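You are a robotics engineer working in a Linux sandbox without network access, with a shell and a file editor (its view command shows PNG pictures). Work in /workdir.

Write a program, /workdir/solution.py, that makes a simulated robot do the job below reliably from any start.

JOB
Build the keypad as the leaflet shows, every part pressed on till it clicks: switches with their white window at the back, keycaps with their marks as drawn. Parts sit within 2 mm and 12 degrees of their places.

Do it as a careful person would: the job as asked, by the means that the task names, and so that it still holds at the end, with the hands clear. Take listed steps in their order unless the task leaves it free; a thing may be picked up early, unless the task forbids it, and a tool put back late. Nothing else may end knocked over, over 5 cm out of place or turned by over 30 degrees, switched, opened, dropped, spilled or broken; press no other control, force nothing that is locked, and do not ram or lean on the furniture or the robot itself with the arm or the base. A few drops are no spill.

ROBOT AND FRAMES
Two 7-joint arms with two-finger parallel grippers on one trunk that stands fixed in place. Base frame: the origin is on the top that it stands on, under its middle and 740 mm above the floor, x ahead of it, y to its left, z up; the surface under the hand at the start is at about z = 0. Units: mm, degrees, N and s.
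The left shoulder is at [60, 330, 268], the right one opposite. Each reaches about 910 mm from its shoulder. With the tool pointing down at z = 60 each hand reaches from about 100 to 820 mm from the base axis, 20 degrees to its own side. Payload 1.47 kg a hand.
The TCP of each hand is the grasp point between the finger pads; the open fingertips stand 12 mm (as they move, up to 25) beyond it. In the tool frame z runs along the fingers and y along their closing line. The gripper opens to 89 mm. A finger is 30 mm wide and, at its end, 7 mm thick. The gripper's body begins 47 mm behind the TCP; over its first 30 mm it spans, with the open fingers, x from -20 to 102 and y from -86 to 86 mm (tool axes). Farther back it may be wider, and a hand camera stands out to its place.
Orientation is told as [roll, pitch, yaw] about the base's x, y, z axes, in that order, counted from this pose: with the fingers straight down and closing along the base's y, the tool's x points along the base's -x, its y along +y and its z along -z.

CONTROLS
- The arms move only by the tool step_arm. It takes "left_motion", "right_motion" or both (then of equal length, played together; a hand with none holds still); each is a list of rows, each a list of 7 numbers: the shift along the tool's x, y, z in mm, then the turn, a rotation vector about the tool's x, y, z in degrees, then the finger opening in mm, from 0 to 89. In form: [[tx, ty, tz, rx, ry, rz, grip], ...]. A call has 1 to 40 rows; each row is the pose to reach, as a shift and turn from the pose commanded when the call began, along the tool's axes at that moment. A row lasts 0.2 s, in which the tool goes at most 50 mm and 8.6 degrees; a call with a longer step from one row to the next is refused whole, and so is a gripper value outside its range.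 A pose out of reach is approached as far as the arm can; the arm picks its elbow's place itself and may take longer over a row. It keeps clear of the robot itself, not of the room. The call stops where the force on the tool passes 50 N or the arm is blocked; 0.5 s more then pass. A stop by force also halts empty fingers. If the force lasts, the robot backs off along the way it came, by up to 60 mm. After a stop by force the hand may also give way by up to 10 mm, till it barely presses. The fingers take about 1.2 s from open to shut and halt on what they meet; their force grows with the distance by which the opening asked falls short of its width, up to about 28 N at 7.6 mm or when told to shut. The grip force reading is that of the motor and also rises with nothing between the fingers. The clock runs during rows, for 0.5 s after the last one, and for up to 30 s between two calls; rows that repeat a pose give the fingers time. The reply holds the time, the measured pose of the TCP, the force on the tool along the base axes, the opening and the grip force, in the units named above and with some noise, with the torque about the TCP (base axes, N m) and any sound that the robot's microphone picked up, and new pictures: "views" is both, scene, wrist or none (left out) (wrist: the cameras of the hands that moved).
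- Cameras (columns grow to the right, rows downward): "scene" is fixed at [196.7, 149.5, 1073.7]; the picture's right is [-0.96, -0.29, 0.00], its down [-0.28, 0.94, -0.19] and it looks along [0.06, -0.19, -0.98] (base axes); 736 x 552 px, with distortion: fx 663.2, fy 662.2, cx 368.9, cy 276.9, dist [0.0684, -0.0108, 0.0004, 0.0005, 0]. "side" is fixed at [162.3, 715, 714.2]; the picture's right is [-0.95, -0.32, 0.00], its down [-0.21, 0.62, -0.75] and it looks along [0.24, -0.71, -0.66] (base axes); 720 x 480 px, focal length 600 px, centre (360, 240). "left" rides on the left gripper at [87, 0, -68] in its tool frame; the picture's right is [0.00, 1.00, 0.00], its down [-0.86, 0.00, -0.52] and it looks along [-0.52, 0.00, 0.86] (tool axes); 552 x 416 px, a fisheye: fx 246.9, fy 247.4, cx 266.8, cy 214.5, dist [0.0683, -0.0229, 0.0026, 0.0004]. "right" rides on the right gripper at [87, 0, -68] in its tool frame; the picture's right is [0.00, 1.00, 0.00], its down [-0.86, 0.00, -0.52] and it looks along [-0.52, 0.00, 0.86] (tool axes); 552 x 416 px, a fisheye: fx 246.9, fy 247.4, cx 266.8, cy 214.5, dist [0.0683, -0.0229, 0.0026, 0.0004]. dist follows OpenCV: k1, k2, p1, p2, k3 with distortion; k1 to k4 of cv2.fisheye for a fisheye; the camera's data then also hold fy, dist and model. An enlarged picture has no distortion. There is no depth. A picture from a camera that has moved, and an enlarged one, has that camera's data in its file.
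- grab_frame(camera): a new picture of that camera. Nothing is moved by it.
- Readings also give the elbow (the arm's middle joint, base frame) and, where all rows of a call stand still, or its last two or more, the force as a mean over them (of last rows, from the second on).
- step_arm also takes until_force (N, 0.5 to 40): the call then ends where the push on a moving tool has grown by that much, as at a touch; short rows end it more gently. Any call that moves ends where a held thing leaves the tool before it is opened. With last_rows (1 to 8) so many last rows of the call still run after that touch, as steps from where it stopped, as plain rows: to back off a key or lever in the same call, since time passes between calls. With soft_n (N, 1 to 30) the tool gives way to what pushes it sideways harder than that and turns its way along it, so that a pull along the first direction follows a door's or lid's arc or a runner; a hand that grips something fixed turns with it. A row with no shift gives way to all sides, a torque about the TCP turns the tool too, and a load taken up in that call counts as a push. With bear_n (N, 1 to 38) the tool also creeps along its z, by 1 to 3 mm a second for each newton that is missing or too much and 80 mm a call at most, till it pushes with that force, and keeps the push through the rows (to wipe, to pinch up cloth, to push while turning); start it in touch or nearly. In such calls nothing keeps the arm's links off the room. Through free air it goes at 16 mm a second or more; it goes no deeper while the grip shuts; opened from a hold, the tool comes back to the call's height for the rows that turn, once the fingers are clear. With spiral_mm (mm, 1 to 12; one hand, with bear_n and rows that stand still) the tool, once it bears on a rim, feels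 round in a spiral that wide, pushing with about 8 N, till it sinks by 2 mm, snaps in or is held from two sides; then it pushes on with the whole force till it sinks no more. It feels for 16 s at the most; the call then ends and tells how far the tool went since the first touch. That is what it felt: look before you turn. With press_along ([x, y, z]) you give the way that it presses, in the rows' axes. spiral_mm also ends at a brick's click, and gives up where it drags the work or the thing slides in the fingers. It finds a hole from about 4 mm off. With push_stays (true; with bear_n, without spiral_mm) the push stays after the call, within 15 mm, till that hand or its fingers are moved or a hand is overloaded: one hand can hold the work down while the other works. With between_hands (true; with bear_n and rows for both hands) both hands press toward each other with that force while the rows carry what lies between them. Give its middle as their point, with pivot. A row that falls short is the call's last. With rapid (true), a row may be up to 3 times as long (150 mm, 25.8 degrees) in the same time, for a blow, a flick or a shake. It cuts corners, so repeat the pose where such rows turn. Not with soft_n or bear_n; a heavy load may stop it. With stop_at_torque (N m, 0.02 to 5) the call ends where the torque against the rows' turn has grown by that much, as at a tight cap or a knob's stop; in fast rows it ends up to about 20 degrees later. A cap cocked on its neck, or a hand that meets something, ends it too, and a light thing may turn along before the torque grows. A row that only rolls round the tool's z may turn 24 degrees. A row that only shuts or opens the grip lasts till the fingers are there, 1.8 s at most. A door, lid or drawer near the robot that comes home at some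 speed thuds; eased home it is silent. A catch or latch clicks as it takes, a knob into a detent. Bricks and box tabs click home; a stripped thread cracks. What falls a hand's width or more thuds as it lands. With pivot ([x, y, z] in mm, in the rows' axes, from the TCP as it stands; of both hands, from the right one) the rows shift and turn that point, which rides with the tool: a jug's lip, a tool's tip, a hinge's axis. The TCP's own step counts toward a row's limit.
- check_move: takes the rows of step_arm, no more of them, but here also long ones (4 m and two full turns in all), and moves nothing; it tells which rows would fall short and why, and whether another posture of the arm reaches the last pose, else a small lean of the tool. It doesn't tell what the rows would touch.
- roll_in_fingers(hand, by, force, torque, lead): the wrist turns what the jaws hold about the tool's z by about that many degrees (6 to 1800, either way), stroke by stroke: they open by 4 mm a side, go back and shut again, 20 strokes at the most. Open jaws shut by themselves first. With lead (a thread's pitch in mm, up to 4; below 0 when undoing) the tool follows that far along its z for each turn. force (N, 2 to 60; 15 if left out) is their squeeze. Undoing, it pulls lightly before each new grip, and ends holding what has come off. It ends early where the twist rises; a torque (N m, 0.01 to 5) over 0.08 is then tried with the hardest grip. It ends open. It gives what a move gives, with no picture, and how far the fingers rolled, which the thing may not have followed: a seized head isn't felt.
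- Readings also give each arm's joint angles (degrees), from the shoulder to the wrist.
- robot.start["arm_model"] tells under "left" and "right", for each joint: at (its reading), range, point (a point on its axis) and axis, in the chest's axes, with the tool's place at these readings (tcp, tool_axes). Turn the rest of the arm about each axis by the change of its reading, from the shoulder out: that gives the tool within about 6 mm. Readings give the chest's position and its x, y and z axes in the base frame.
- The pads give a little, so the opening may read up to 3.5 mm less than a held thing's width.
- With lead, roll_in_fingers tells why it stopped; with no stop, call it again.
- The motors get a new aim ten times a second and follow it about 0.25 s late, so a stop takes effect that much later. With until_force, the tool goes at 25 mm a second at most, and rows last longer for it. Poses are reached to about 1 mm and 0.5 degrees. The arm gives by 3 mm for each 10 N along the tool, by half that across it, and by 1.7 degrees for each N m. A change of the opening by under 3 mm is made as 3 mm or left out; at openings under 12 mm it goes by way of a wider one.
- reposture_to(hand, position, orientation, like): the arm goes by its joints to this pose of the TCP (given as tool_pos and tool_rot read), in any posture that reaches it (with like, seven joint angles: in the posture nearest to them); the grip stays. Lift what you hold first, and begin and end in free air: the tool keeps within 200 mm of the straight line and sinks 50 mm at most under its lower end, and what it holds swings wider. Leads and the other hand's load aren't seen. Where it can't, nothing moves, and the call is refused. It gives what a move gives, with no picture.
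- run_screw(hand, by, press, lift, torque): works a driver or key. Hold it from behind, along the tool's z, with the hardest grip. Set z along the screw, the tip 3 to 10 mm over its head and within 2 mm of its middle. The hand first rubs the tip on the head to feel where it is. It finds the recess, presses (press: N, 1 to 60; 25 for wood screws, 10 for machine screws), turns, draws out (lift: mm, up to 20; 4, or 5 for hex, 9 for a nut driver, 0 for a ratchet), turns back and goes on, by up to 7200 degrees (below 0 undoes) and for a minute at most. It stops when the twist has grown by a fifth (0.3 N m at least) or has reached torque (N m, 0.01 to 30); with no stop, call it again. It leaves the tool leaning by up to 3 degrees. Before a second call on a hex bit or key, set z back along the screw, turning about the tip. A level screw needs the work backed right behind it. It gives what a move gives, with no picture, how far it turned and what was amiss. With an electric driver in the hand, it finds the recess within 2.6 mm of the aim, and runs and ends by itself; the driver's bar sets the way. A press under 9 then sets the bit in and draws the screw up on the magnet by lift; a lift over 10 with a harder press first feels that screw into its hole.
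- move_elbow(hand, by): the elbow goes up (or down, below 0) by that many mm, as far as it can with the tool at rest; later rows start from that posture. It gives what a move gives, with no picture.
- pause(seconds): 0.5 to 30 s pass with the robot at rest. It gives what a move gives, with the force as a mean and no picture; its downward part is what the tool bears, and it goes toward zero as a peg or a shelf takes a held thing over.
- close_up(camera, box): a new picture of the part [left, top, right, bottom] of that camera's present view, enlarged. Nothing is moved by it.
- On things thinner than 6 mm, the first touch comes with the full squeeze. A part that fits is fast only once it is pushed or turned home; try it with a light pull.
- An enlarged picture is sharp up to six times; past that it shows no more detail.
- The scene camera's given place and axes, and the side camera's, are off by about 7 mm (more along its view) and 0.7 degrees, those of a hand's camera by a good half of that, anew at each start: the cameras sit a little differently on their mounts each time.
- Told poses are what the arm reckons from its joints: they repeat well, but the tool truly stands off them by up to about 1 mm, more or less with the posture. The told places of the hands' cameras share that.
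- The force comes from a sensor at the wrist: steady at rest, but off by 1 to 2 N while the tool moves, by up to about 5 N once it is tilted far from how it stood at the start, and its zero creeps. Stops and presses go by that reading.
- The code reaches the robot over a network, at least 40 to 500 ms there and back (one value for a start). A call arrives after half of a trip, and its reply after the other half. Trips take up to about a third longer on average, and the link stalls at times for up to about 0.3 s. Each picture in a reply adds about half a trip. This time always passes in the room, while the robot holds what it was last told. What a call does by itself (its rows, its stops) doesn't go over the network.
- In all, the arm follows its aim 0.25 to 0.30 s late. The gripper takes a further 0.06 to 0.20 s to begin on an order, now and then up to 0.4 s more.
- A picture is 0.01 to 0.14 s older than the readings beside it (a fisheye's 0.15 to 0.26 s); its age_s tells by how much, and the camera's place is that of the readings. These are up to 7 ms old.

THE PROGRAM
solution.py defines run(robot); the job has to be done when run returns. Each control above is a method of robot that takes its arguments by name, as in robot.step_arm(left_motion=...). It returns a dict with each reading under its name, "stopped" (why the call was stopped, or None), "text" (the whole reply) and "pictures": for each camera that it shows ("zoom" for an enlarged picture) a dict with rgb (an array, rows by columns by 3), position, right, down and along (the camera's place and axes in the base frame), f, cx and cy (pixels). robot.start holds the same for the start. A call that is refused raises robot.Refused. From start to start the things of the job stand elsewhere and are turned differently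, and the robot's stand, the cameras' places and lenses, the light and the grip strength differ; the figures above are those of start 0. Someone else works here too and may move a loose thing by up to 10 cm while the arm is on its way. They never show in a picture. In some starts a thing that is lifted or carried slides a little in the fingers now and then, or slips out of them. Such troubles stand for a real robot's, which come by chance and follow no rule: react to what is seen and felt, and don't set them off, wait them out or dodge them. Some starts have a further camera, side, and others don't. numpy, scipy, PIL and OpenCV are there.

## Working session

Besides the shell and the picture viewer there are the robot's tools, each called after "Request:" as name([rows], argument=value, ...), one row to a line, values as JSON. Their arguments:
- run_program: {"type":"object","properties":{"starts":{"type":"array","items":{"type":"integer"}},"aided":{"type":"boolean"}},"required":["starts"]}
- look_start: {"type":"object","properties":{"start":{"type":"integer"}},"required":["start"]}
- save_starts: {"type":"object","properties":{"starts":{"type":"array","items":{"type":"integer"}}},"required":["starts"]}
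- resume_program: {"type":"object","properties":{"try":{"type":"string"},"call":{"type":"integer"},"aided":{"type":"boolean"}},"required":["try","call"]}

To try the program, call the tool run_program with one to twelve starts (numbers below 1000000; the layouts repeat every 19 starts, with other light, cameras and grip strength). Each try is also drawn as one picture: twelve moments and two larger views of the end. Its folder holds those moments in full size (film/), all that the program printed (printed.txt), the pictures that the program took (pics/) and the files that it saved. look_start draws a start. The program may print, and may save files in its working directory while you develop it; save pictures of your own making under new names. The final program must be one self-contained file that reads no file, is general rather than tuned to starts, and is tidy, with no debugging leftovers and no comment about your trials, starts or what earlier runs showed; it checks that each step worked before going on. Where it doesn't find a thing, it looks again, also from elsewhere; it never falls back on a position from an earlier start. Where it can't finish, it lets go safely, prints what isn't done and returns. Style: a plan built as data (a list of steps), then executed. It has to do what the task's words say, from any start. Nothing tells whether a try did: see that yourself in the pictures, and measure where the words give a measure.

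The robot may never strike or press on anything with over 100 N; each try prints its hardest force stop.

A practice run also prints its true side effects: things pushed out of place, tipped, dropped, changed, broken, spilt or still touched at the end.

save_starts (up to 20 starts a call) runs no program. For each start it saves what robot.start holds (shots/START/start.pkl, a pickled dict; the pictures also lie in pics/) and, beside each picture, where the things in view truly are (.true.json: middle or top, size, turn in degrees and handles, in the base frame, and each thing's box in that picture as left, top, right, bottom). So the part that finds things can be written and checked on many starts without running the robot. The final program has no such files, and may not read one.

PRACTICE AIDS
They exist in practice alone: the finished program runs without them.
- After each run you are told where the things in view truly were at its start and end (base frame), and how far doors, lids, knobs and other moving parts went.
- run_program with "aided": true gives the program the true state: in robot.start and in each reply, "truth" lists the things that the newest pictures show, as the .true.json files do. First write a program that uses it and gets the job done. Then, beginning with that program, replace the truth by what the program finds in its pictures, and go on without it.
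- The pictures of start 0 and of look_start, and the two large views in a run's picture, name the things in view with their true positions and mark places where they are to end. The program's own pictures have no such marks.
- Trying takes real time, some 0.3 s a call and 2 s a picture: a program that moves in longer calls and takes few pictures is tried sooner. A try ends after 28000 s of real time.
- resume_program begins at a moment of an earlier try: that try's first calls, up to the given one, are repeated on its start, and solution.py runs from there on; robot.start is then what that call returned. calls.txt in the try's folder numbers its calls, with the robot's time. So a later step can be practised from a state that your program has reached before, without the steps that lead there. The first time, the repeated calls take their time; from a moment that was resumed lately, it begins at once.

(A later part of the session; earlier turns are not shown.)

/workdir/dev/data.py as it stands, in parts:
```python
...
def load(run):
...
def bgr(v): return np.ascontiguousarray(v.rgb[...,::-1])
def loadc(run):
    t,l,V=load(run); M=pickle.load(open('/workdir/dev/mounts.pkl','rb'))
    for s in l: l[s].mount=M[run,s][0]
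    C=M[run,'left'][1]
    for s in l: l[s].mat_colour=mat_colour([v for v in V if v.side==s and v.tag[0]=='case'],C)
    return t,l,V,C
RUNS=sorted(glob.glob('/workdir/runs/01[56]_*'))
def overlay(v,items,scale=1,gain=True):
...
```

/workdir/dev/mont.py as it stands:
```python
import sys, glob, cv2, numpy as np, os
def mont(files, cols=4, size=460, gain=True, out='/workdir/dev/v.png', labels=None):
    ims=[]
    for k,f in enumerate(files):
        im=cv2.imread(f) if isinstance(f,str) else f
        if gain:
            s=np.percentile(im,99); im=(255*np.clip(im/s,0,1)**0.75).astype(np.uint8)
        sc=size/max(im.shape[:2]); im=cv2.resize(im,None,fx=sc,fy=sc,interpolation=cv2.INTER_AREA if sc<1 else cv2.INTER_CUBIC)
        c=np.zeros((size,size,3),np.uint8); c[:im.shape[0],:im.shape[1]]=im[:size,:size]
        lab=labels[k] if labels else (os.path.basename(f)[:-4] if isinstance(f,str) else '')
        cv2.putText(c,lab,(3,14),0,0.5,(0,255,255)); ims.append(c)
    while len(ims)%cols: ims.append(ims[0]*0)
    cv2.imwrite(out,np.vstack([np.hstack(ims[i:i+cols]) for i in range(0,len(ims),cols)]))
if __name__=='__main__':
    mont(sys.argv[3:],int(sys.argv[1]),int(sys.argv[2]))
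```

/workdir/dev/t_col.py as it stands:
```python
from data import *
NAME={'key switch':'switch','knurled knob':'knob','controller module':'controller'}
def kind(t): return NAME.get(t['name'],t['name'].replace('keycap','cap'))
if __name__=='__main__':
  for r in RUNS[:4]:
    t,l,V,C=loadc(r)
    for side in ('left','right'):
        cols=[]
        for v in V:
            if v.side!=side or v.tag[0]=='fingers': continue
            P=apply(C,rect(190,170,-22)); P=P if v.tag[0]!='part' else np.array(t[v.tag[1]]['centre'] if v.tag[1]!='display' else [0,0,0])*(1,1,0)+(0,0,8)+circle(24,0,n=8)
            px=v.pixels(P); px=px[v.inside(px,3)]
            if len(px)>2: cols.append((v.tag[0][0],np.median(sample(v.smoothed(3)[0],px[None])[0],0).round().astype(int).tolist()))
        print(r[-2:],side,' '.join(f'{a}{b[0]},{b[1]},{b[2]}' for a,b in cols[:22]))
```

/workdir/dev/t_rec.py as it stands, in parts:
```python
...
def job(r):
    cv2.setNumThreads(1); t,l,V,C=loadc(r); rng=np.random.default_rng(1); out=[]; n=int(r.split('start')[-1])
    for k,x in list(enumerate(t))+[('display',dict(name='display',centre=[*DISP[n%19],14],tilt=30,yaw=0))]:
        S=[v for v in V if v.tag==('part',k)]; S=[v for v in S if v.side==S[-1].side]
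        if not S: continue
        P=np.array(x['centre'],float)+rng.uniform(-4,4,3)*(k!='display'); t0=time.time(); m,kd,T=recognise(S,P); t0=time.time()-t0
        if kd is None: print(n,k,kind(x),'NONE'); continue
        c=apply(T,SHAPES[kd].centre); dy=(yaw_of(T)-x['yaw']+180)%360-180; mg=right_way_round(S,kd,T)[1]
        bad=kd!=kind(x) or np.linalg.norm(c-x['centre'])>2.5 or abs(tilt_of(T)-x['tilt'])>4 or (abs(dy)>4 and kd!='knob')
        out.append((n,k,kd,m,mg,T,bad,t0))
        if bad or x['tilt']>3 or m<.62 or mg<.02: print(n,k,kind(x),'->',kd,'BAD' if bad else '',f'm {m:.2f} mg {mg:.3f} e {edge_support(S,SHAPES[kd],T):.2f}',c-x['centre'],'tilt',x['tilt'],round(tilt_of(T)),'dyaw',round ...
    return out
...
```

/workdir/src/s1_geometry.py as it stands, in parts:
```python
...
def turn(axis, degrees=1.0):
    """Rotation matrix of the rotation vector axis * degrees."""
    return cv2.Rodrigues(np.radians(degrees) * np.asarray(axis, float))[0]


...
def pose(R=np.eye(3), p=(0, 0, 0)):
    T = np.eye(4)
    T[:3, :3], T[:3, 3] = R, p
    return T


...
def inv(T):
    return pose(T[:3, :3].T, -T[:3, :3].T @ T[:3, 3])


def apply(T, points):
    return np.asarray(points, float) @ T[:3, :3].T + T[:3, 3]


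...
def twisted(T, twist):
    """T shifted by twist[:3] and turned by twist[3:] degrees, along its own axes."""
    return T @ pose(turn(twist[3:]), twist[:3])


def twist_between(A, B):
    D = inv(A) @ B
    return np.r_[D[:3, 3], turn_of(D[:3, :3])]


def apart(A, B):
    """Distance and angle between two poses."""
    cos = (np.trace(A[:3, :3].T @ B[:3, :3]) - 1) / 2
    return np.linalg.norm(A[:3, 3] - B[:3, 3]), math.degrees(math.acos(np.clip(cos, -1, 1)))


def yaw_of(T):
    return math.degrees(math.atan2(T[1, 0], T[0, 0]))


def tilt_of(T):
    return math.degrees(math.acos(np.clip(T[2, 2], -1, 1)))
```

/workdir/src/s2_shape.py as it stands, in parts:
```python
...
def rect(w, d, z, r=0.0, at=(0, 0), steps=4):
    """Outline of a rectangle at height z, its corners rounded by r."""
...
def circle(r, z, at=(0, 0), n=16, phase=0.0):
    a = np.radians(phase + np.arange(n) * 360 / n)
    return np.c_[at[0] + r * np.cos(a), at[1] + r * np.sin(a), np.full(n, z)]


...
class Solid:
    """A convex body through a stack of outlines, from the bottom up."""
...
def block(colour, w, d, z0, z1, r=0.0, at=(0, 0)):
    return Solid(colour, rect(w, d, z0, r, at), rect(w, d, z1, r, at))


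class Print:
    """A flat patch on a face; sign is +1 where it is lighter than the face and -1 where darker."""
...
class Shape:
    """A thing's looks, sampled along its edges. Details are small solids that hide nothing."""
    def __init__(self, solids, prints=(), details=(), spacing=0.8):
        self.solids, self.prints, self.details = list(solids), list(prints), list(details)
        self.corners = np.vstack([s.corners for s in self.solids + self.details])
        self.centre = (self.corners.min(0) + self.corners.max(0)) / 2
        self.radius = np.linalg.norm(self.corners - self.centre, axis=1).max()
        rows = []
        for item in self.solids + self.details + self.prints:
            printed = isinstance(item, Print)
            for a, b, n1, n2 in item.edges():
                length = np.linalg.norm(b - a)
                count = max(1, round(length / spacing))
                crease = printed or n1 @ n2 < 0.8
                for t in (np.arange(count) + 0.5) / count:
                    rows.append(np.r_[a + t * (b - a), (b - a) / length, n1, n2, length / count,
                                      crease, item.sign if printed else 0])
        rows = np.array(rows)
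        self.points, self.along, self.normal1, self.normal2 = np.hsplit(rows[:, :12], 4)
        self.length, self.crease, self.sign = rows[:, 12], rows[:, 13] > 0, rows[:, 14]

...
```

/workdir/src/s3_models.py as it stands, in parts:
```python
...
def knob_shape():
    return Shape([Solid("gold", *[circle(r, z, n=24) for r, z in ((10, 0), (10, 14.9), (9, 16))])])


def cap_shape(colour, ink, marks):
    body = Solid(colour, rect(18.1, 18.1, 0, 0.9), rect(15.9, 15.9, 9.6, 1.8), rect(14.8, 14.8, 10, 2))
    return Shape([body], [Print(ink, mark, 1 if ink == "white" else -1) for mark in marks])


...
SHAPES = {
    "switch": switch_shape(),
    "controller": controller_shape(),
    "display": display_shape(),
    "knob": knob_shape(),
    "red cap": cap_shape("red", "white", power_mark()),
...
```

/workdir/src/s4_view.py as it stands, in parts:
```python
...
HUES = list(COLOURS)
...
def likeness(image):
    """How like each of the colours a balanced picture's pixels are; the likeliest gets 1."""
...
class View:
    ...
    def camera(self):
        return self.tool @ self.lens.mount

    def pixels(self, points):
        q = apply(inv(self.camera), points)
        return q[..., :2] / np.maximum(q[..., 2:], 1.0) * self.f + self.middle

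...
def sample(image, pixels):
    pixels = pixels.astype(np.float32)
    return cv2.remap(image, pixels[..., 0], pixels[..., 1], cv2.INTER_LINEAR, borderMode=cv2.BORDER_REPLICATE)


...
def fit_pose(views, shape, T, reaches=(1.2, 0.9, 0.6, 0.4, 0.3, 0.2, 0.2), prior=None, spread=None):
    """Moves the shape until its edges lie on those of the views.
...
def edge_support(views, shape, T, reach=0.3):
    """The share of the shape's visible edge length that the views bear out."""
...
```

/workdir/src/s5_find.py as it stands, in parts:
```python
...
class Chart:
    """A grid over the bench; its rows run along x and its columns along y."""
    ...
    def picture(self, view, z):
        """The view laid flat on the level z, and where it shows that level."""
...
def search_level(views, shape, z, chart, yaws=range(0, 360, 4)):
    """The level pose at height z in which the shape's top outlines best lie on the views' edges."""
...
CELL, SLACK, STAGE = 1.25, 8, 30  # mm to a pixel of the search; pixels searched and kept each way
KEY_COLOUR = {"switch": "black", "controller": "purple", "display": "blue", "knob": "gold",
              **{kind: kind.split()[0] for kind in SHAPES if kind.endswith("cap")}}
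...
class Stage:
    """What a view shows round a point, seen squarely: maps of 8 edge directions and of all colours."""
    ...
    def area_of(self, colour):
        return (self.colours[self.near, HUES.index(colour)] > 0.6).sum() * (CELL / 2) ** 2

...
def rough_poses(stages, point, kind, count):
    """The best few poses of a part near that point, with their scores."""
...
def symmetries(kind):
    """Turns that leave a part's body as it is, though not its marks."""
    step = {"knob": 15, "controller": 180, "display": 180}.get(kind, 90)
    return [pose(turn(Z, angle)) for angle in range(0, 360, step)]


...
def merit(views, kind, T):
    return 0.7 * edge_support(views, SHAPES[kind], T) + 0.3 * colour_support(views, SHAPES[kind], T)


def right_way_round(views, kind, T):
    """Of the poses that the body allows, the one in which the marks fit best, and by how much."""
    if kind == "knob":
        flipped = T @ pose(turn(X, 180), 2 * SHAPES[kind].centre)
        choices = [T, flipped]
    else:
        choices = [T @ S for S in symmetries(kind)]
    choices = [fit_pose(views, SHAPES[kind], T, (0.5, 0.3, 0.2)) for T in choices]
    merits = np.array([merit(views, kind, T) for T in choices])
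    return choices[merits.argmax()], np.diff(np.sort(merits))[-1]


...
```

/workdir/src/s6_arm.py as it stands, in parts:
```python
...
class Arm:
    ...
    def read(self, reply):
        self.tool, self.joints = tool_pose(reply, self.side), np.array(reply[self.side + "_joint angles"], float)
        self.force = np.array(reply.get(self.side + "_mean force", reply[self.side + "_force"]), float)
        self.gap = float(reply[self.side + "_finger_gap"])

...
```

View /workdir/dev/v.png

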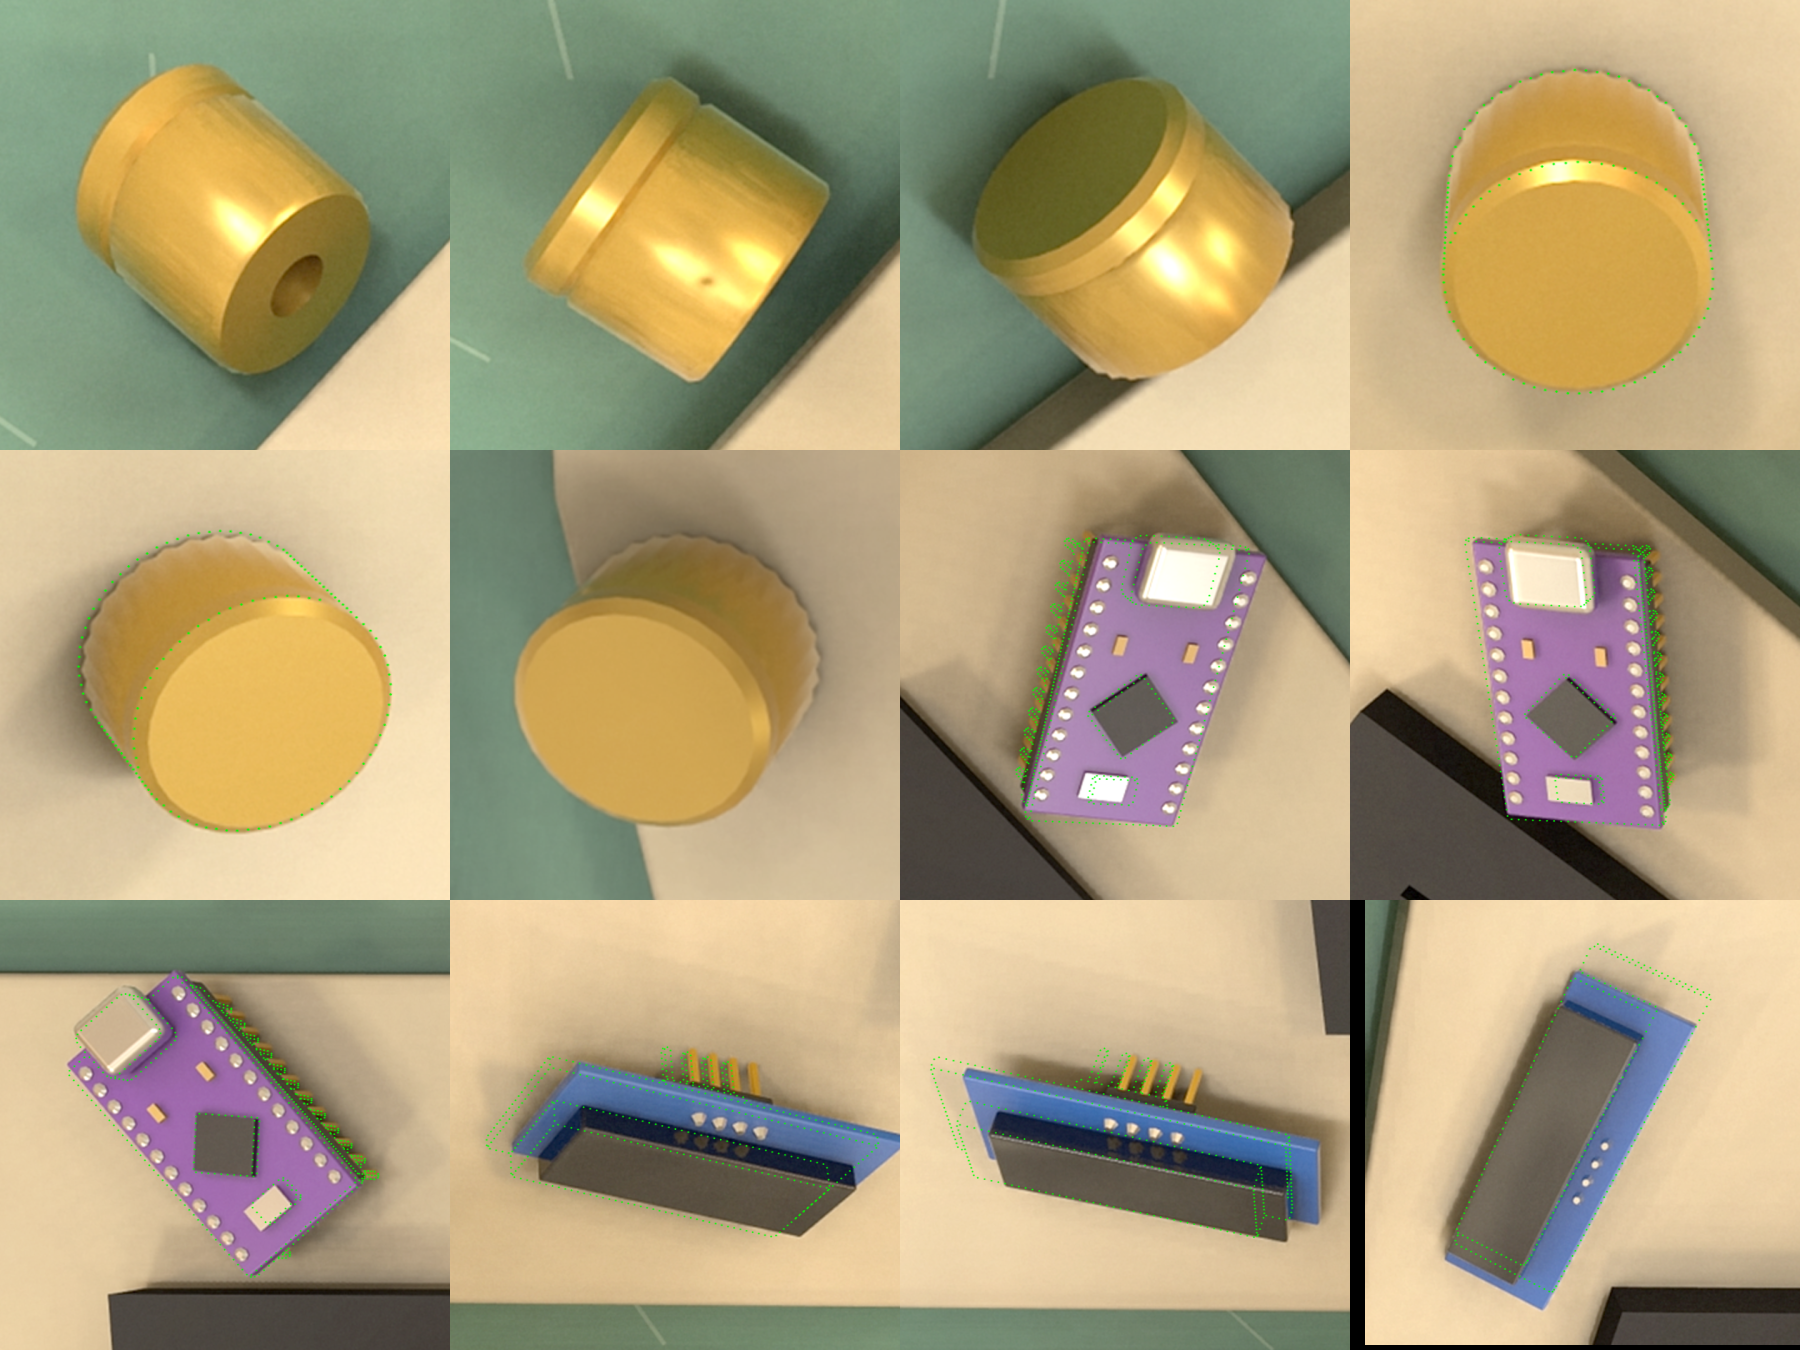

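```bash
cd /workdir && python - <<'EOF'
s=open('/workdir/src/s3_models.py').read()
s=s.replace('''    return Shape([Solid("gold", *[circle(r, z, n=24) for r, z in ((10, 0), (10, 14.9), (9, 16))])])''','''    body = Solid("gold", *[circle(r, z, n=24) for r, z in ((10, 0), (10, 14.9), (9, 16))])
    return Shape([body], [Print("gold", circle(3.15, 0)[::-1])])''')
s=s.replace('''    return Shape([body], [Print(ink, mark, 1 if ink == "white" else -1) for mark in marks])''','''    socket = Print(colour, rect(5.4, 5.4, 0)[::-1])
    return Shape([body], [socket] + [Print(ink, mark, 1 if ink == "white" else -1) for mark in marks])''')
open('/workdir/src/s3_models.py','w').write(s)
s=open('/workdir/src/s5_find.py').read()
a=s.index('def right_way_round')
s=s[:a]+'''def polished(views, kind, T, rounds=2):
    """The best fit near that pose, also trying from a little way off, with its merit."""
    shape = SHAPES[kind]
    middle = pose(p=shape.centre)
    best = max(((merit(views, kind, T), T) for T in (T, fit_pose(views, shape, T, FINE))), key=lambda fit: fit[0])
    for _ in range(rounds):
        before, T = best
        for nudge in np.vstack([np.diag([2, 2, 2, 9, 9, 6]), -np.diag([2, 2, 2, 9, 9, 6])]):
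            tried = fit_pose(views, shape, twisted(T @ middle, nudge) @ inv(middle), FINE)
            if apart(tried, best[1])[0] + apart(tried, best[1])[1] / 5 > 0.4:
                best = max(best, (merit(views, kind, tried), tried), key=lambda fit: fit[0])
        if best[0] < before + 0.01:
            break
    return best


def right_way_round(views, kind, T):
    """Of the poses that the body allows, the one in which the marks fit best, and by how much."""
    others = [pose(turn(X, 180), 2 * SHAPES[kind].centre)] if kind == "knob" else symmetries(kind)[1:]
    choices = [fit_pose(views, SHAPES[kind], T @ S, FINE[3:]) for S in [pose(), *others]]
    merits = np.array([merit(views, kind, T) for T in choices])
    return choices[merits.argmax()], np.diff(np.sort(merits))[-1]


def recognise(views, point, kinds=tuple(SHAPES)):
    """Which part lies at about that point, and how: its merit, kind and pose."""
    best = 0.0, None, None
    for _ in range(2):
        stages = [Stage(view, point) for view in views]
        likely = [kind for kind in kinds if np.mean([stage.area_of(KEY_COLOUR[kind]) for stage in stages]) > 45]
        rough = [(score, kind, T) for kind in likely for score, T in rough_poses(stages, point, kind, 6)]
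        rough = sorted(rough, key=lambda fit: -fit[0])[:9]
        fits = [(kind, fit_pose(views, SHAPES[kind], T, (1.5, 1.2, 0.9, 0.7, 0.5, 0.3))) for _, kind, T in rough]
        fits = [(kind, right_way_round(views, kind, T)[0])
                for kind, T in sorted(fits, key=lambda fit: -merit(views, *fit))[:3]]
        if not fits:
            break
        kind, T = max(fits, key=lambda fit: merit(views, *fit))
        T = right_way_round(views, kind, polished(views, kind, T)[1])[0]
        best = max(best, (merit(views, kind, T), kind, T), key=lambda fit: fit[0])
        point, before = apply(T, SHAPES[kind].centre), point
        if np.abs(point - before).max() < 7:
            break
    return best
'''
s=s.replace('''KEY_COLOUR =''','''FINE = (1.2, 0.9, 0.7, 0.5, 0.3, 0.2)  # reaches for fitting a part
KEY_COLOUR =''',1)
open('/workdir/src/s5_find.py','w').write(s)
EOF
cd dev; export OMP_NUM_THREADS=1 OPENBLAS_NUM_THREADS=1; sed -i "s/bad=kd!=kind(x) or/bad=k!='display' and (kd!=kind(x) or/; s/and kd!='knob')$/and kd!='knob'))/" t_rec.py; time python t_rec.py
```

```text
58 1 switch -> switch  m 0.71 mg 0.031 e 0.68 [-0.62 -0.2  -0.37] tilt 99 99 dyaw -1 2.8
57 1 switch -> switch  m 0.69 mg 0.032 e 0.68 [ 0.23  0.95 -0.38] tilt 99 99 dyaw 0 3.3
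57 6 switch -> switch  m 0.76 mg 0.036 e 0.75 [-1.01  1.03 -0.72] tilt 82 82 dyaw 2 2.7
57 8 white cap -> white cap  m 0.62 mg 0.070 e 0.62 [ 0.93  0.99 -0.07] tilt 0 1 dyaw 0 1.6
58 9 blue cap -> blue cap  m 0.86 mg 0.001 e 0.82 [0.18 0.4  0.16] tilt 0 1 dyaw 0 2.2
57 9 blue cap -> blue cap  m 0.83 mg 0.003 e 0.79 [1.11 0.66 0.37] tilt 0 1 dyaw 0 2.2
58 14 knob -> knob  m 0.79 mg 0.122 e 0.76 [ 0.49  0.32 -0.69] tilt 87 86 dyaw -154 2.0
57 display display -> display  m 0.80 mg 0.342 e 0.75 [ 2.36 -9.72 -0.98] tilt 30 3 dyaw -69 4.7
58 display display -> display  m 0.77 mg 0.216 e 0.71 [ 5.01 13.85 -2.81] tilt 30 31 dyaw 77 5.3
59 1 switch -> switch  m 0.84 mg 0.086 e 0.81 [ 0.58  0.02 -0.19] tilt 33 33 dyaw 0 2.2
61 4 switch -> switch  m 0.66 mg 0.028 e 0.64 [-0.83  0.4  -0.94] tilt 99 99 dyaw -1 2.4
59 8 white cap -> white cap  m 0.61 mg 0.064 e 0.58 [ 0.99 -0.15  0.68] tilt 0 0 dyaw 0 1.5
59 9 blue cap -> blue cap BAD m 0.81 mg 0.000 e 0.75 [ 0.85 -0.58  0.58] tilt 0 2 dyaw 180 2.1
61 9 blue cap -> blue cap BAD m 0.80 mg 0.002 e 0.75 [ 0.21 -0.28  0.7 ] tilt 0 0 dyaw -180 2.4
61 13 knob -> knob BAD m 0.69 mg 0.003 e 0.57 [ 0.7  -0.09 -0.74] tilt 0 179 dyaw -70 1.3
61 15 controller -> controller  m 0.74 mg 0.004 e 0.70 [-0.71  0.52 -0.53] tilt 173 173 dyaw 1 4.4
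59 display display -> display  m 0.87 mg 0.298 e 0.85 [15.73  2.76 -2.67] tilt 30 30 dyaw 177 5.6
61 display display -> display  m 0.87 mg 0.398 e 0.84 [ 8.96 18.78 -0.57] tilt 30 4 dyaw -113 5.2
62 4 switch -> switch  m 0.75 mg 0.041 e 0.76 [-0.51 -0.08 -0.77] tilt 99 99 dyaw 2 2.3
63 5 switch -> switch  m 0.71 mg 0.052 e 0.72 [ 0.25  0.09 -0.88] tilt 99 99 dyaw 0 2.3
62 9 blue cap -> blue cap BAD m 0.83 mg 0.000 e 0.78 [ 0.16  0.08 -0.07] tilt 0 0 dyaw 180 1.9
63 9 blue cap -> blue cap  m 0.81 mg 0.000 e 0.74 [ 0.58 -0.2  -0.38] tilt 40 41 dyaw 0 2.0
62 15 controller -> controller  m 0.84 mg 0.161 e 0.82 [-0.33 -0.71 -0.6 ] tilt 22 21 dyaw 0 3.2
63 15 controller -> controller  m 0.77 mg 0.138 e 0.74 [ 0.41 -1.14 -0.06] tilt 23 24 dyaw 0 3.2
62 display display -> display  m 0.90 mg 0.354 e 0.88 [-10.01  -6.28  -0.82] tilt 30 21 dyaw 14 5.1
64 1 switch -> switch  m 0.83 mg 0.069 e 0.80 [-0.42  0.4   0.17] tilt 33 33 dyaw 0 2.6
63 display display -> display  m 0.83 mg 0.222 e 0.78 [-12.68  -3.33  -3.22] tilt 30 31 dyaw -12 6.2
65 1 switch -> switch  m 0.77 mg 0.036 e 0.77 [-0.65  0.4   0.49] tilt 148 148 dyaw 0 2.4
64 9 blue cap -> blue cap BAD m 0.87 mg 0.001 e 0.83 [0.94 0.46 0.7 ] tilt 0 1 dyaw -180 2.4
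65 9 blue cap -> blue cap  m 0.80 mg 0.000 e 0.72 [ 1.16  0.11 -0.39] tilt 40 42 dyaw -1 1.9
64 15 controller -> controller BAD m 0.66 mg 0.004 e 0.63 [ 0.24 -0.31 -1.2 ] tilt 173 165 dyaw 176 3.4
69 1 switch -> switch  m 0.74 mg 0.044 e 0.72 [0.6  0.51 0.71] tilt 148 147 dyaw 0 2.6
65 15 controller -> controller  m 0.72 mg 0.116 e 0.67 [-0.44  0.53 -0.05] tilt 5 6 dyaw 0 3.3
65 display display -> display  m 0.85 mg 0.280 e 0.82 [-6.54 10.73 -3.  ] tilt 30 30 dyaw -64 5.1
73 1 switch -> switch  m 0.68 mg 0.036 e 0.67 [ 0.45 -0.73 -0.65] tilt 129 128 dyaw -1 2.5
69 9 blue cap -> blue cap  m 0.87 mg 0.000 e 0.83 [-0.04  0.17  0.33] tilt 0 0 dyaw 0 2.0
69 10 yellow cap -> yellow cap BAD m 0.81 mg 0.000 e 0.74 [0.22 0.12 1.15] tilt 98 98 dyaw 89 1.5
73 5 switch -> switch  m 0.74 mg 0.034 e 0.72 [-0.34  0.57 -0.83] tilt 99 99 dyaw -1 2.4
73 9 blue cap -> blue cap BAD m 0.82 mg 0.000 e 0.77 [-0.95  0.14 -0.05] tilt 0 1 dyaw 180 2.2
69 display display -> display  m 0.85 mg 0.262 e 0.81 [ 2.26 -9.09 -3.21] tilt 30 30 dyaw 88 5.2
73 display display -> display  m 0.80 mg 0.267 e 0.75 [12.32  9.2  -3.2 ] tilt 30 30 dyaw -133 5.1
switch 60 merit [0.65 0.78 0.84] margin [2.77 7.04] t 2.5
controller 10 merit [0.66 0.77 0.84] margin [ 0.36 14.45] t 3.2
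display 9 merit [0.77 0.85 0.9 ] margin [21.65 27.96] t 5.2
knob 19 merit [0.69 0.79 0.84] margin [0.33 8.73] t 1.8
red cap 10 merit [0.73 0.86 0.9 ] margin [ 7.7  10.16] t 1.2
white cap 10 merit [0.61 0.68 0.72] margin [6.44 8.19] t 1.6
blue cap 10 merit [0.8  0.83 0.87] margin [0.01 0.04] t 2.1
yellow cap 8 merit [0.8  0.84 0.91] margin [0.04 8.56] t 1.6
grey cap 10 merit [0.73 0.77 0.83] margin [6.68 7.87] t 1.6
green cap 9 merit [0.75 0.88 0.92] margin [ 7.99 11.67] t 1.1
real	3m13.170s
user	6m0.489s
sys	0m7.090s
```

```bash
cd /workdir
cd dev && cat > t1.py <<'EOF'
from data import *
O=pickle.load(open('rec.pkl','rb')); ims=[]
body=Shape(SHAPES['blue cap'].solids); marks=Shape(SHAPES['blue cap'].solids,SHAPES['blue cap'].prints); marks.length=marks.length*(marks.sign!=0)
for n,k,kd,m,mg,T,bad,_ in O:
    if kd=='blue cap' or (n,k) in((64,15),(61,13)):
        t,l,V,C=loadc([r for r in RUNS if r.endswith(str(n))][0]); S=[v for v in V if v.tag==('part',k)]
        if kd=='blue cap':
            if bad: T=T@pose(turn(Z,180))
            A=fit_pose(S,body,T,(.3,.2,.2,.15)); B=fit_pose(S,marks,A,(.3,.2,.2,.15),A,(1,1,1,.1,.1,2)); print(n,twist_between(A,B),tilt_of(A))
        else:
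            for v in S:
                c=v.pixels(apply(T,SHAPES[kd].centre)).astype(int); h=170
                im=np.pad(overlay(v,[(SHAPES[kd],T)],2),((400,400),(400,400),(0,0))); c=c*2+400; ims.append(im[c[1]-2*h:c[1]+2*h,c[0]-2*h:c[0]+2*h])
mont(ims,3,500,False)
EOF
python t1.py
```

```text
57 [-0.01 -0.    0.49 -0.   -0.    0.02] 0.538544849416728
58 [-0.03  0.03  0.35 -0.   -0.    0.31] 1.1617405929787474
59 [ 0.01 -0.04  0.35  0.   -0.   -0.27] 0.8574549148016468
61 [-0.06  0.01  0.27 -0.   -0.    0.08] 0.16121003134244016
62 [ 0.    0.14  0.59  0.   -0.   -0.04] 0.7942705466686492
63 [ 0.07 -0.01  0.37 -0.   -0.    0.04] 39.72293556973441
64 [-0.01  0.02  0.47  0.    0.    0.05] 0.6700319223061523
65 [ 0.02  0.16  0.3  -0.   -0.    0.32] 40.11918216068433
69 [ 0.01 -0.    0.5  -0.    0.   -0.12] 0.12816704009126584
73 [-0.03 -0.12 -0.2  -0.   -0.    0.08] 0.3334678712777616
```

View /workdir/dev/v.png

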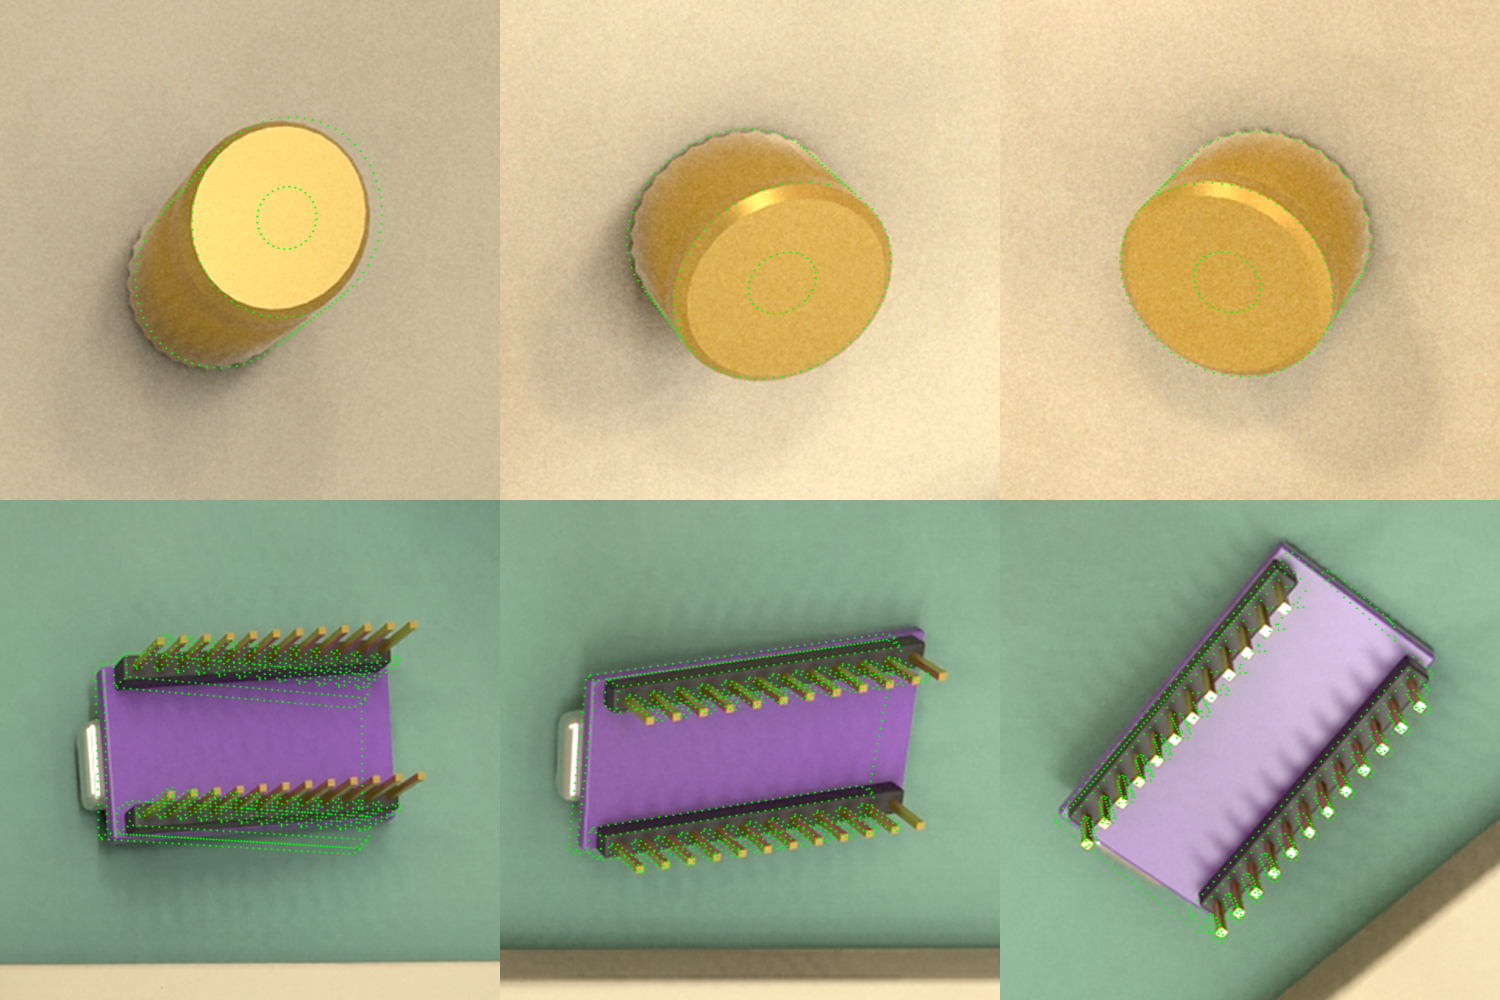

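```bash
cd /workdir && python - <<'EOF'
s=open('/workdir/src/s2_shape.py').read()
s=s.replace('''                    rows.append(np.r_[a + t * (b - a), (b - a) / length, n1, n2, length / count,
''','''                    rows.append(np.r_[a + t * (b - a), (b - a) / length, n1, n2, weight * length / count,
''').replace('''            printed = isinstance(item, Print)
''','''            printed = isinstance(item, Print)
            weight = min(1.0, 3 / len(self.details)) if item in self.details else 1.0
''')
open('/workdir/src/s2_shape.py','w').write(s)
s=open('/workdir/src/s3_models.py').read()
s=s.replace('''[Print(ink, mark, 1 if''','''[Print(ink, mark + Z * 0.25, 1 if''')
open('/workdir/src/s3_models.py','w').write(s)
s=open('/workdir/src/s5_find.py').read()
s=s.replace('''    merits = np.array([merit(views, kind, T) for T in choices])
''','''    merits = np.array([merit(views, kind, T) + 0.02 * T[2, 2] for T in choices])
''')
open('/workdir/src/s5_find.py','w').write(s)
EOF
cd dev; cat > t_sur.py <<'EOF'
from data import *
PAL=dict(mat=(120,160,200),table=(70,100,60),cloth=(0,110,255),white=(255,255,255),pale=(200,200,255),steel=(230,200,150),grey=(130,130,130),black=(0,0,0),red=(0,0,255),blue=(255,80,0),green=(0,255,0),yellow=(0,255,255),gold=(0,170,170),purple=(255,0,200))
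ims=[]
for r in [RUNS[int(a)] for a in sys.argv[1:]]:
    t,l,V,C=loadc(r); ch=Chart((60,640),(-720,620),1.5); tot=0; cnt=1e-9; best=None
    for v in V:
        if v.tag[0]!='survey': continue
        im,ok=ch.picture(v,10); d=np.linalg.norm(ch.xy-v.camera[:2,3],axis=-1); w=ok*np.exp(-(d/70)**2/2+20)[...]; tot=tot+im/v.light*w[...,None]; cnt=cnt+w
    im=np.float32(tot/cnt[...,None]); lab=np.array([PAL[h] for h in HUES],np.uint8)[likeness(im).argmax(-1)]
    ims.append(np.hstack([np.uint8(np.clip(im[...,::-1]*(100,125,150),0,255))[::-1,::-1],lab[::-1,::-1]]))
cv2.imwrite('v.png',np.vstack(ims))
EOF
python t_sur.py 0 1 4 6
```

```text
(no output)
```

View /workdir/dev/v.png

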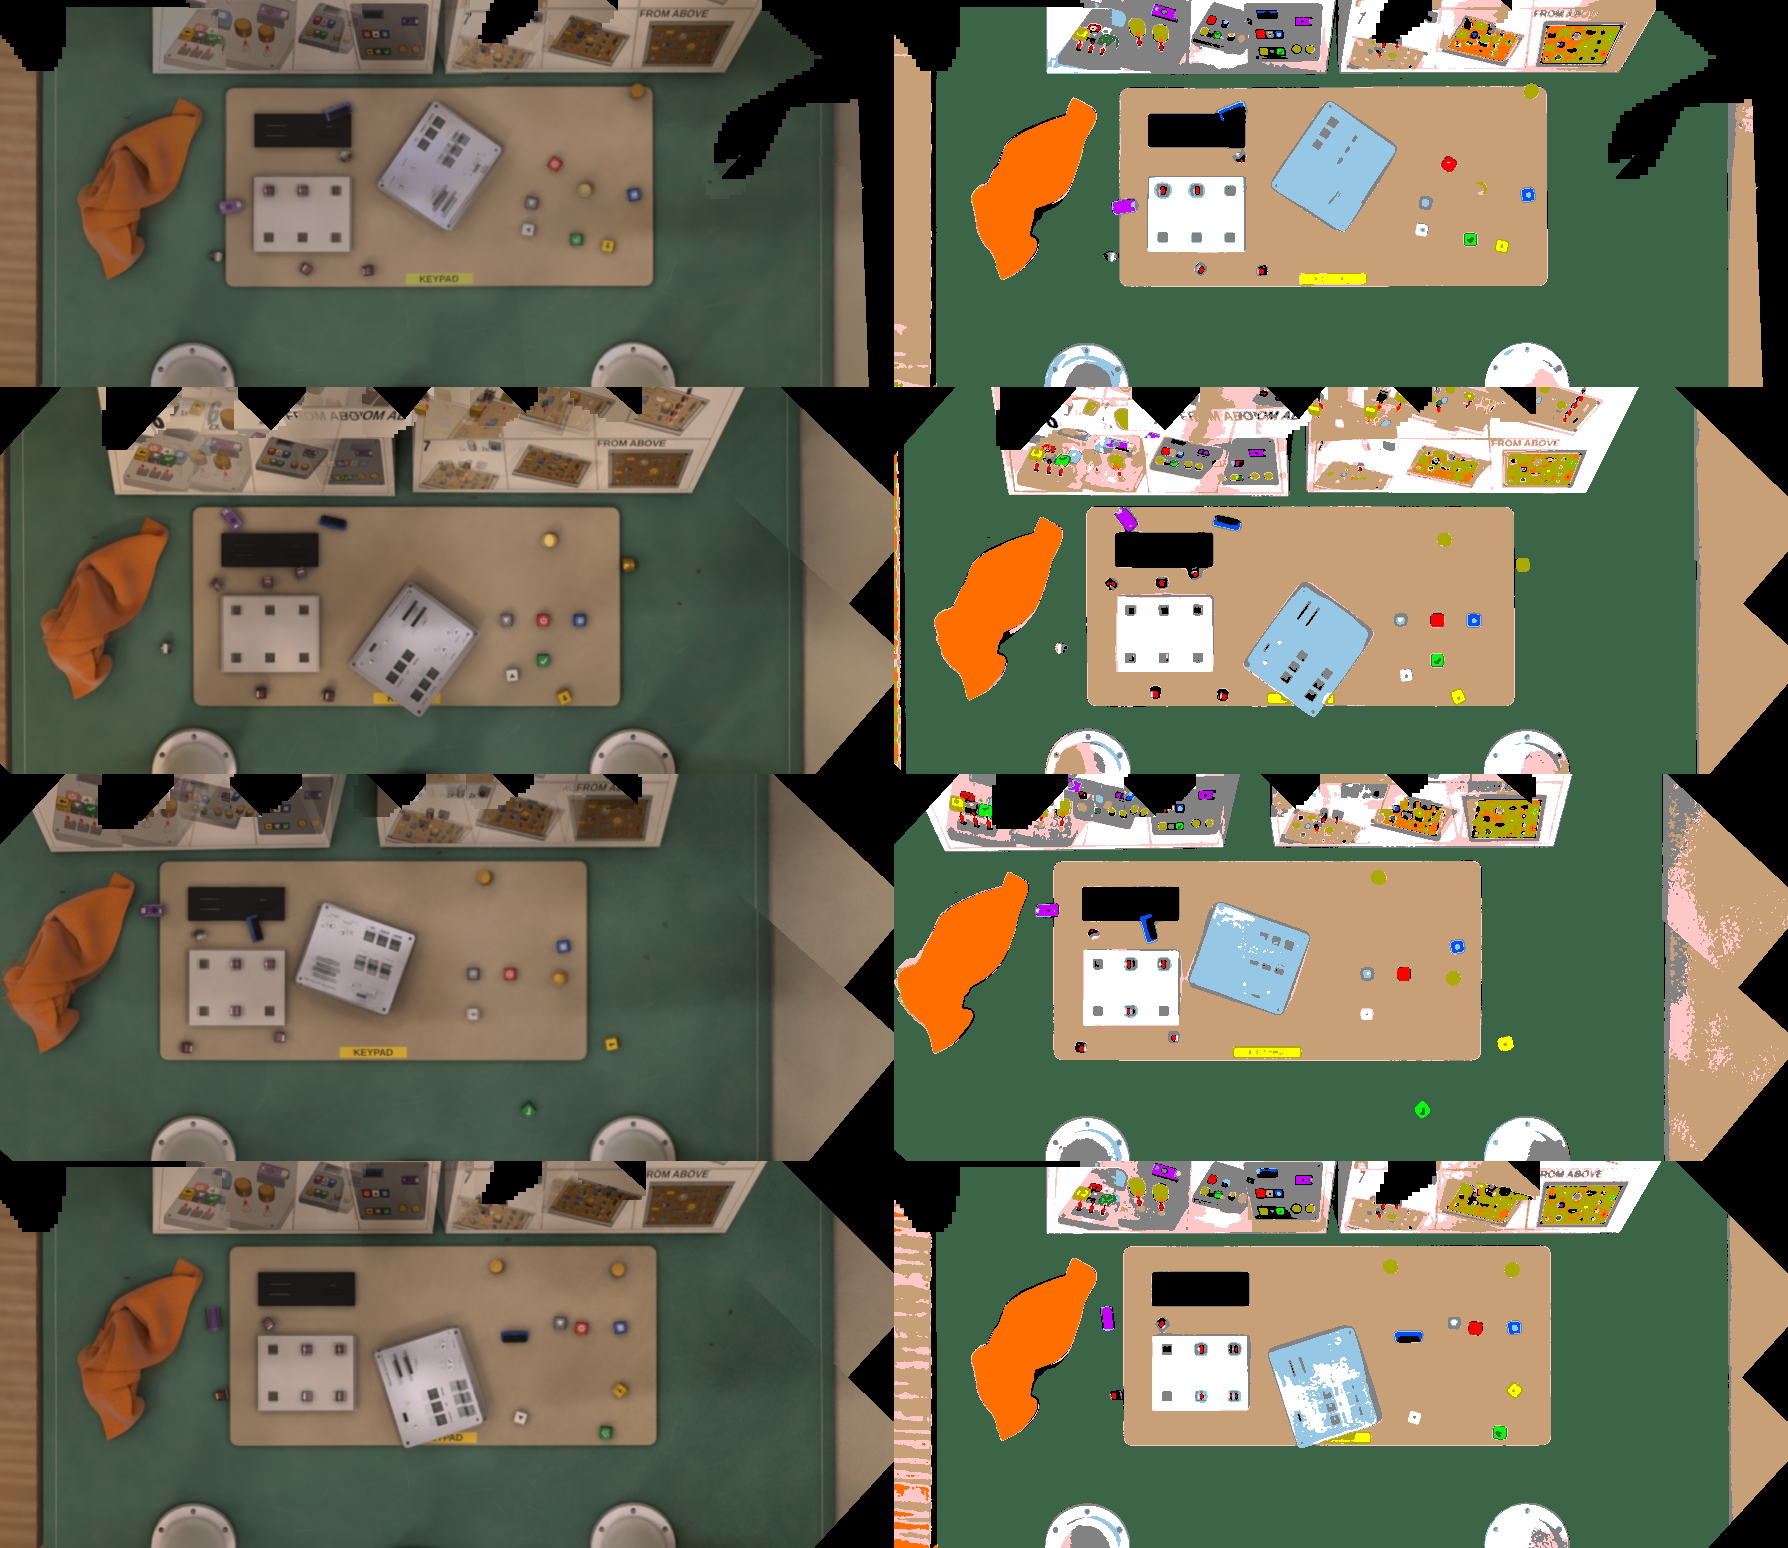

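```bash
cd /workdir/dev && cat > t1.py <<'EOF'
from data import *
def mk(D):
    return dict(mat=Shape([block('mat',D['mw'],D['ml'],-8,0,D['mr'])],spacing=5),
      holder=Shape([block('white',D['hw'],D['hl'],-10,0)],[Print('black',rect(14.3,14.3,0,at=(x,y)),-1) for x in(-35,35) for y in(-50,0,50)],spacing=2),
      foam=Shape([block('black',D['fw'],D['fl'],-7,0)],spacing=2))
D=dict(mw=299,ml=640,mr=10,hw=112,hl=144,fw=50,fl=144); SH=mk(D); Zs=dict(mat=8,holder=18,foam=15); I=[]
for r in RUNS:
    t,l,V,C=loadc(r); S=[v for v in V if v.tag[0]=='survey']; o=r[-2:]; Ts={}
    for k,sh in SH.items():
        t0=time.time(); T=search_level(S,sh,Zs[k],Chart((60,640),(-560,560),3.0 if k=='mat' else 2.0),range(-90,90,2 if k=='mat' else 4)); T=fit_pose(S,sh,T,WIDE[:9],T,(9,9,1,.05,.05,3)); Ts[k]=T
        o+=f' | {k} {T[:3,3].round(1)} {yaw_of(T):.1f} s{edge_support(S,sh,T,.7):.2f} {time.time()-t0:.1f}s'
    print(o); I.append((S,Ts))
    if r[-2:]=='61':
        ims=[]
        for v in [v for v in V if v.tag==('part','display')]:
            for z in (0,2.5):
                g=np.stack(np.meshgrid(np.arange(-30,30,.125),np.arange(-80,-10,.125),indexing='ij'),-1); ims.append(sample(bgr(v),v.pixels(apply(Ts['foam'],np.dstack([g,np.full(g.shape[:2],z)])))))
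        mont([np.uint8(np.clip(i*3.,0,255)) for i in ims],2,560,False)
def ev(D,k): sh=mk(D)[k]; return np.mean([edge_support(S,sh,T[k],.7) for S,T in I[:6]])
for key,k in dict(mw='mat',ml='mat',mr='mat',hw='holder',hl='holder',fw='foam',fl='foam').items():
    print(key,[(D[key]+d,round(ev({**D,key:D[key]+d},k),3)) for d in (-2,-1,0,1,2)])
EOF
python t1.py
```

```text
57 | mat [359.5 -38.9   7.9] 0.2 s0.67 1.1s | holder [318.7 166.5  17.3] -0.0 s0.74 1.1s | foam [443.8 166.2  14.3] -0.0 s0.80 1.0s
58 | mat [310.3  10.6   7.9] -0.0 s0.65 1.1s | holder [270.1 215.   17.9] 0.2 s0.66 1.0s | foam [395.  215.5  15.2] 0.1 s0.72 0.9s
59 | mat [360.2   9.7   8. ] 0.0 s0.70 1.1s | holder [320.3 215.   17.9] -0.1 s0.71 1.0s | foam [445.4 215.   15. ] -0.0 s0.82 0.9s
61 | mat [358.  -38.9   8.3] 0.1 s0.65 1.1s | holder [317.3 166.5  17.6] -0.2 s0.68 1.0s | foam [442.5 165.9  13.9] -0.1 s0.61 0.9s
62 | mat [359.8  60.1   7.9] 0.0 s0.86 1.1s | holder [319.7 265.3  17.9] -0.0 s0.75 1.0s | foam [444.8 265.4  14.5] -0.1 s0.84 0.9s
63 | mat [310.4   9.9   7.5] 0.1 s0.74 1.1s | holder [269.8 214.9  17.8] 0.0 s0.71 1.0s | foam [394.8 215.1  14.4] -0.0 s0.76 0.9s
64 | mat [362.5 -44.7   8.3] 0.1 s0.79 1.1s | holder [322.1 160.5  17.9] 0.1 s0.72 1.0s | foam [447.3 160.6  15.2] 0.0 s0.88 0.9s
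65 | mat [360.  -39.8   8. ] -0.0 s0.76 1.1s | holder [320.  165.1  17.7] 0.0 s0.68 1.1s | foam [445.2 165.3  15.2] -0.0 s0.85 1.0s
69 | mat [359.9   9.8   8.1] -0.0 s0.82 1.2s | holder [319.8 215.4  17.7] -0.0 s0.72 1.1s | foam [445.  215.3  14.5] -0.0 s0.82 1.0s
73 | mat [359.  -39.2   7.9] -0.1 s0.72 1.2s | holder [319.7 166.1  17.3] 0.1 s0.76 1.0s | foam [445.  166.2  14. ] 0.1 s0.78 0.9s
mw [(297, np.float64(0.483)), (298, np.float64(0.624)), (299, np.float64(0.712)), (300, np.float64(0.673)), (301, np.float64(0.541))]
ml [(638, np.float64(0.667)), (639, np.float64(0.714)), (640, np.float64(0.712)), (641, np.float64(0.655)), (642, np.float64(0.583))]
mr [(8, np.float64(0.703)), (9, np.float64(0.708)), (10, np.float64(0.712)), (11, np.float64(0.716)), (12, np.float64(0.716))]
hw [(110, np.float64(0.613)), (111, np.float64(0.674)), (112, np.float64(0.706)), (113, np.float64(0.68)), (114, np.float64(0.618))]
hl [(142, np.float64(0.589)), (143, np.float64(0.656)), (144, np.float64(0.706)), (145, np.float64(0.691)), (146, np.float64(0.626))]
fw [(48, np.float64(0.543)), (49, np.float64(0.705)), (50, np.float64(0.76)), (51, np.float64(0.643)), (52, np.float64(0.481))]
fl [(142, np.float64(0.674)), (143, np.float64(0.745)), (144, np.float64(0.76)), (145, np.float64(0.703)), (146, np.float64(0.631))]
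```

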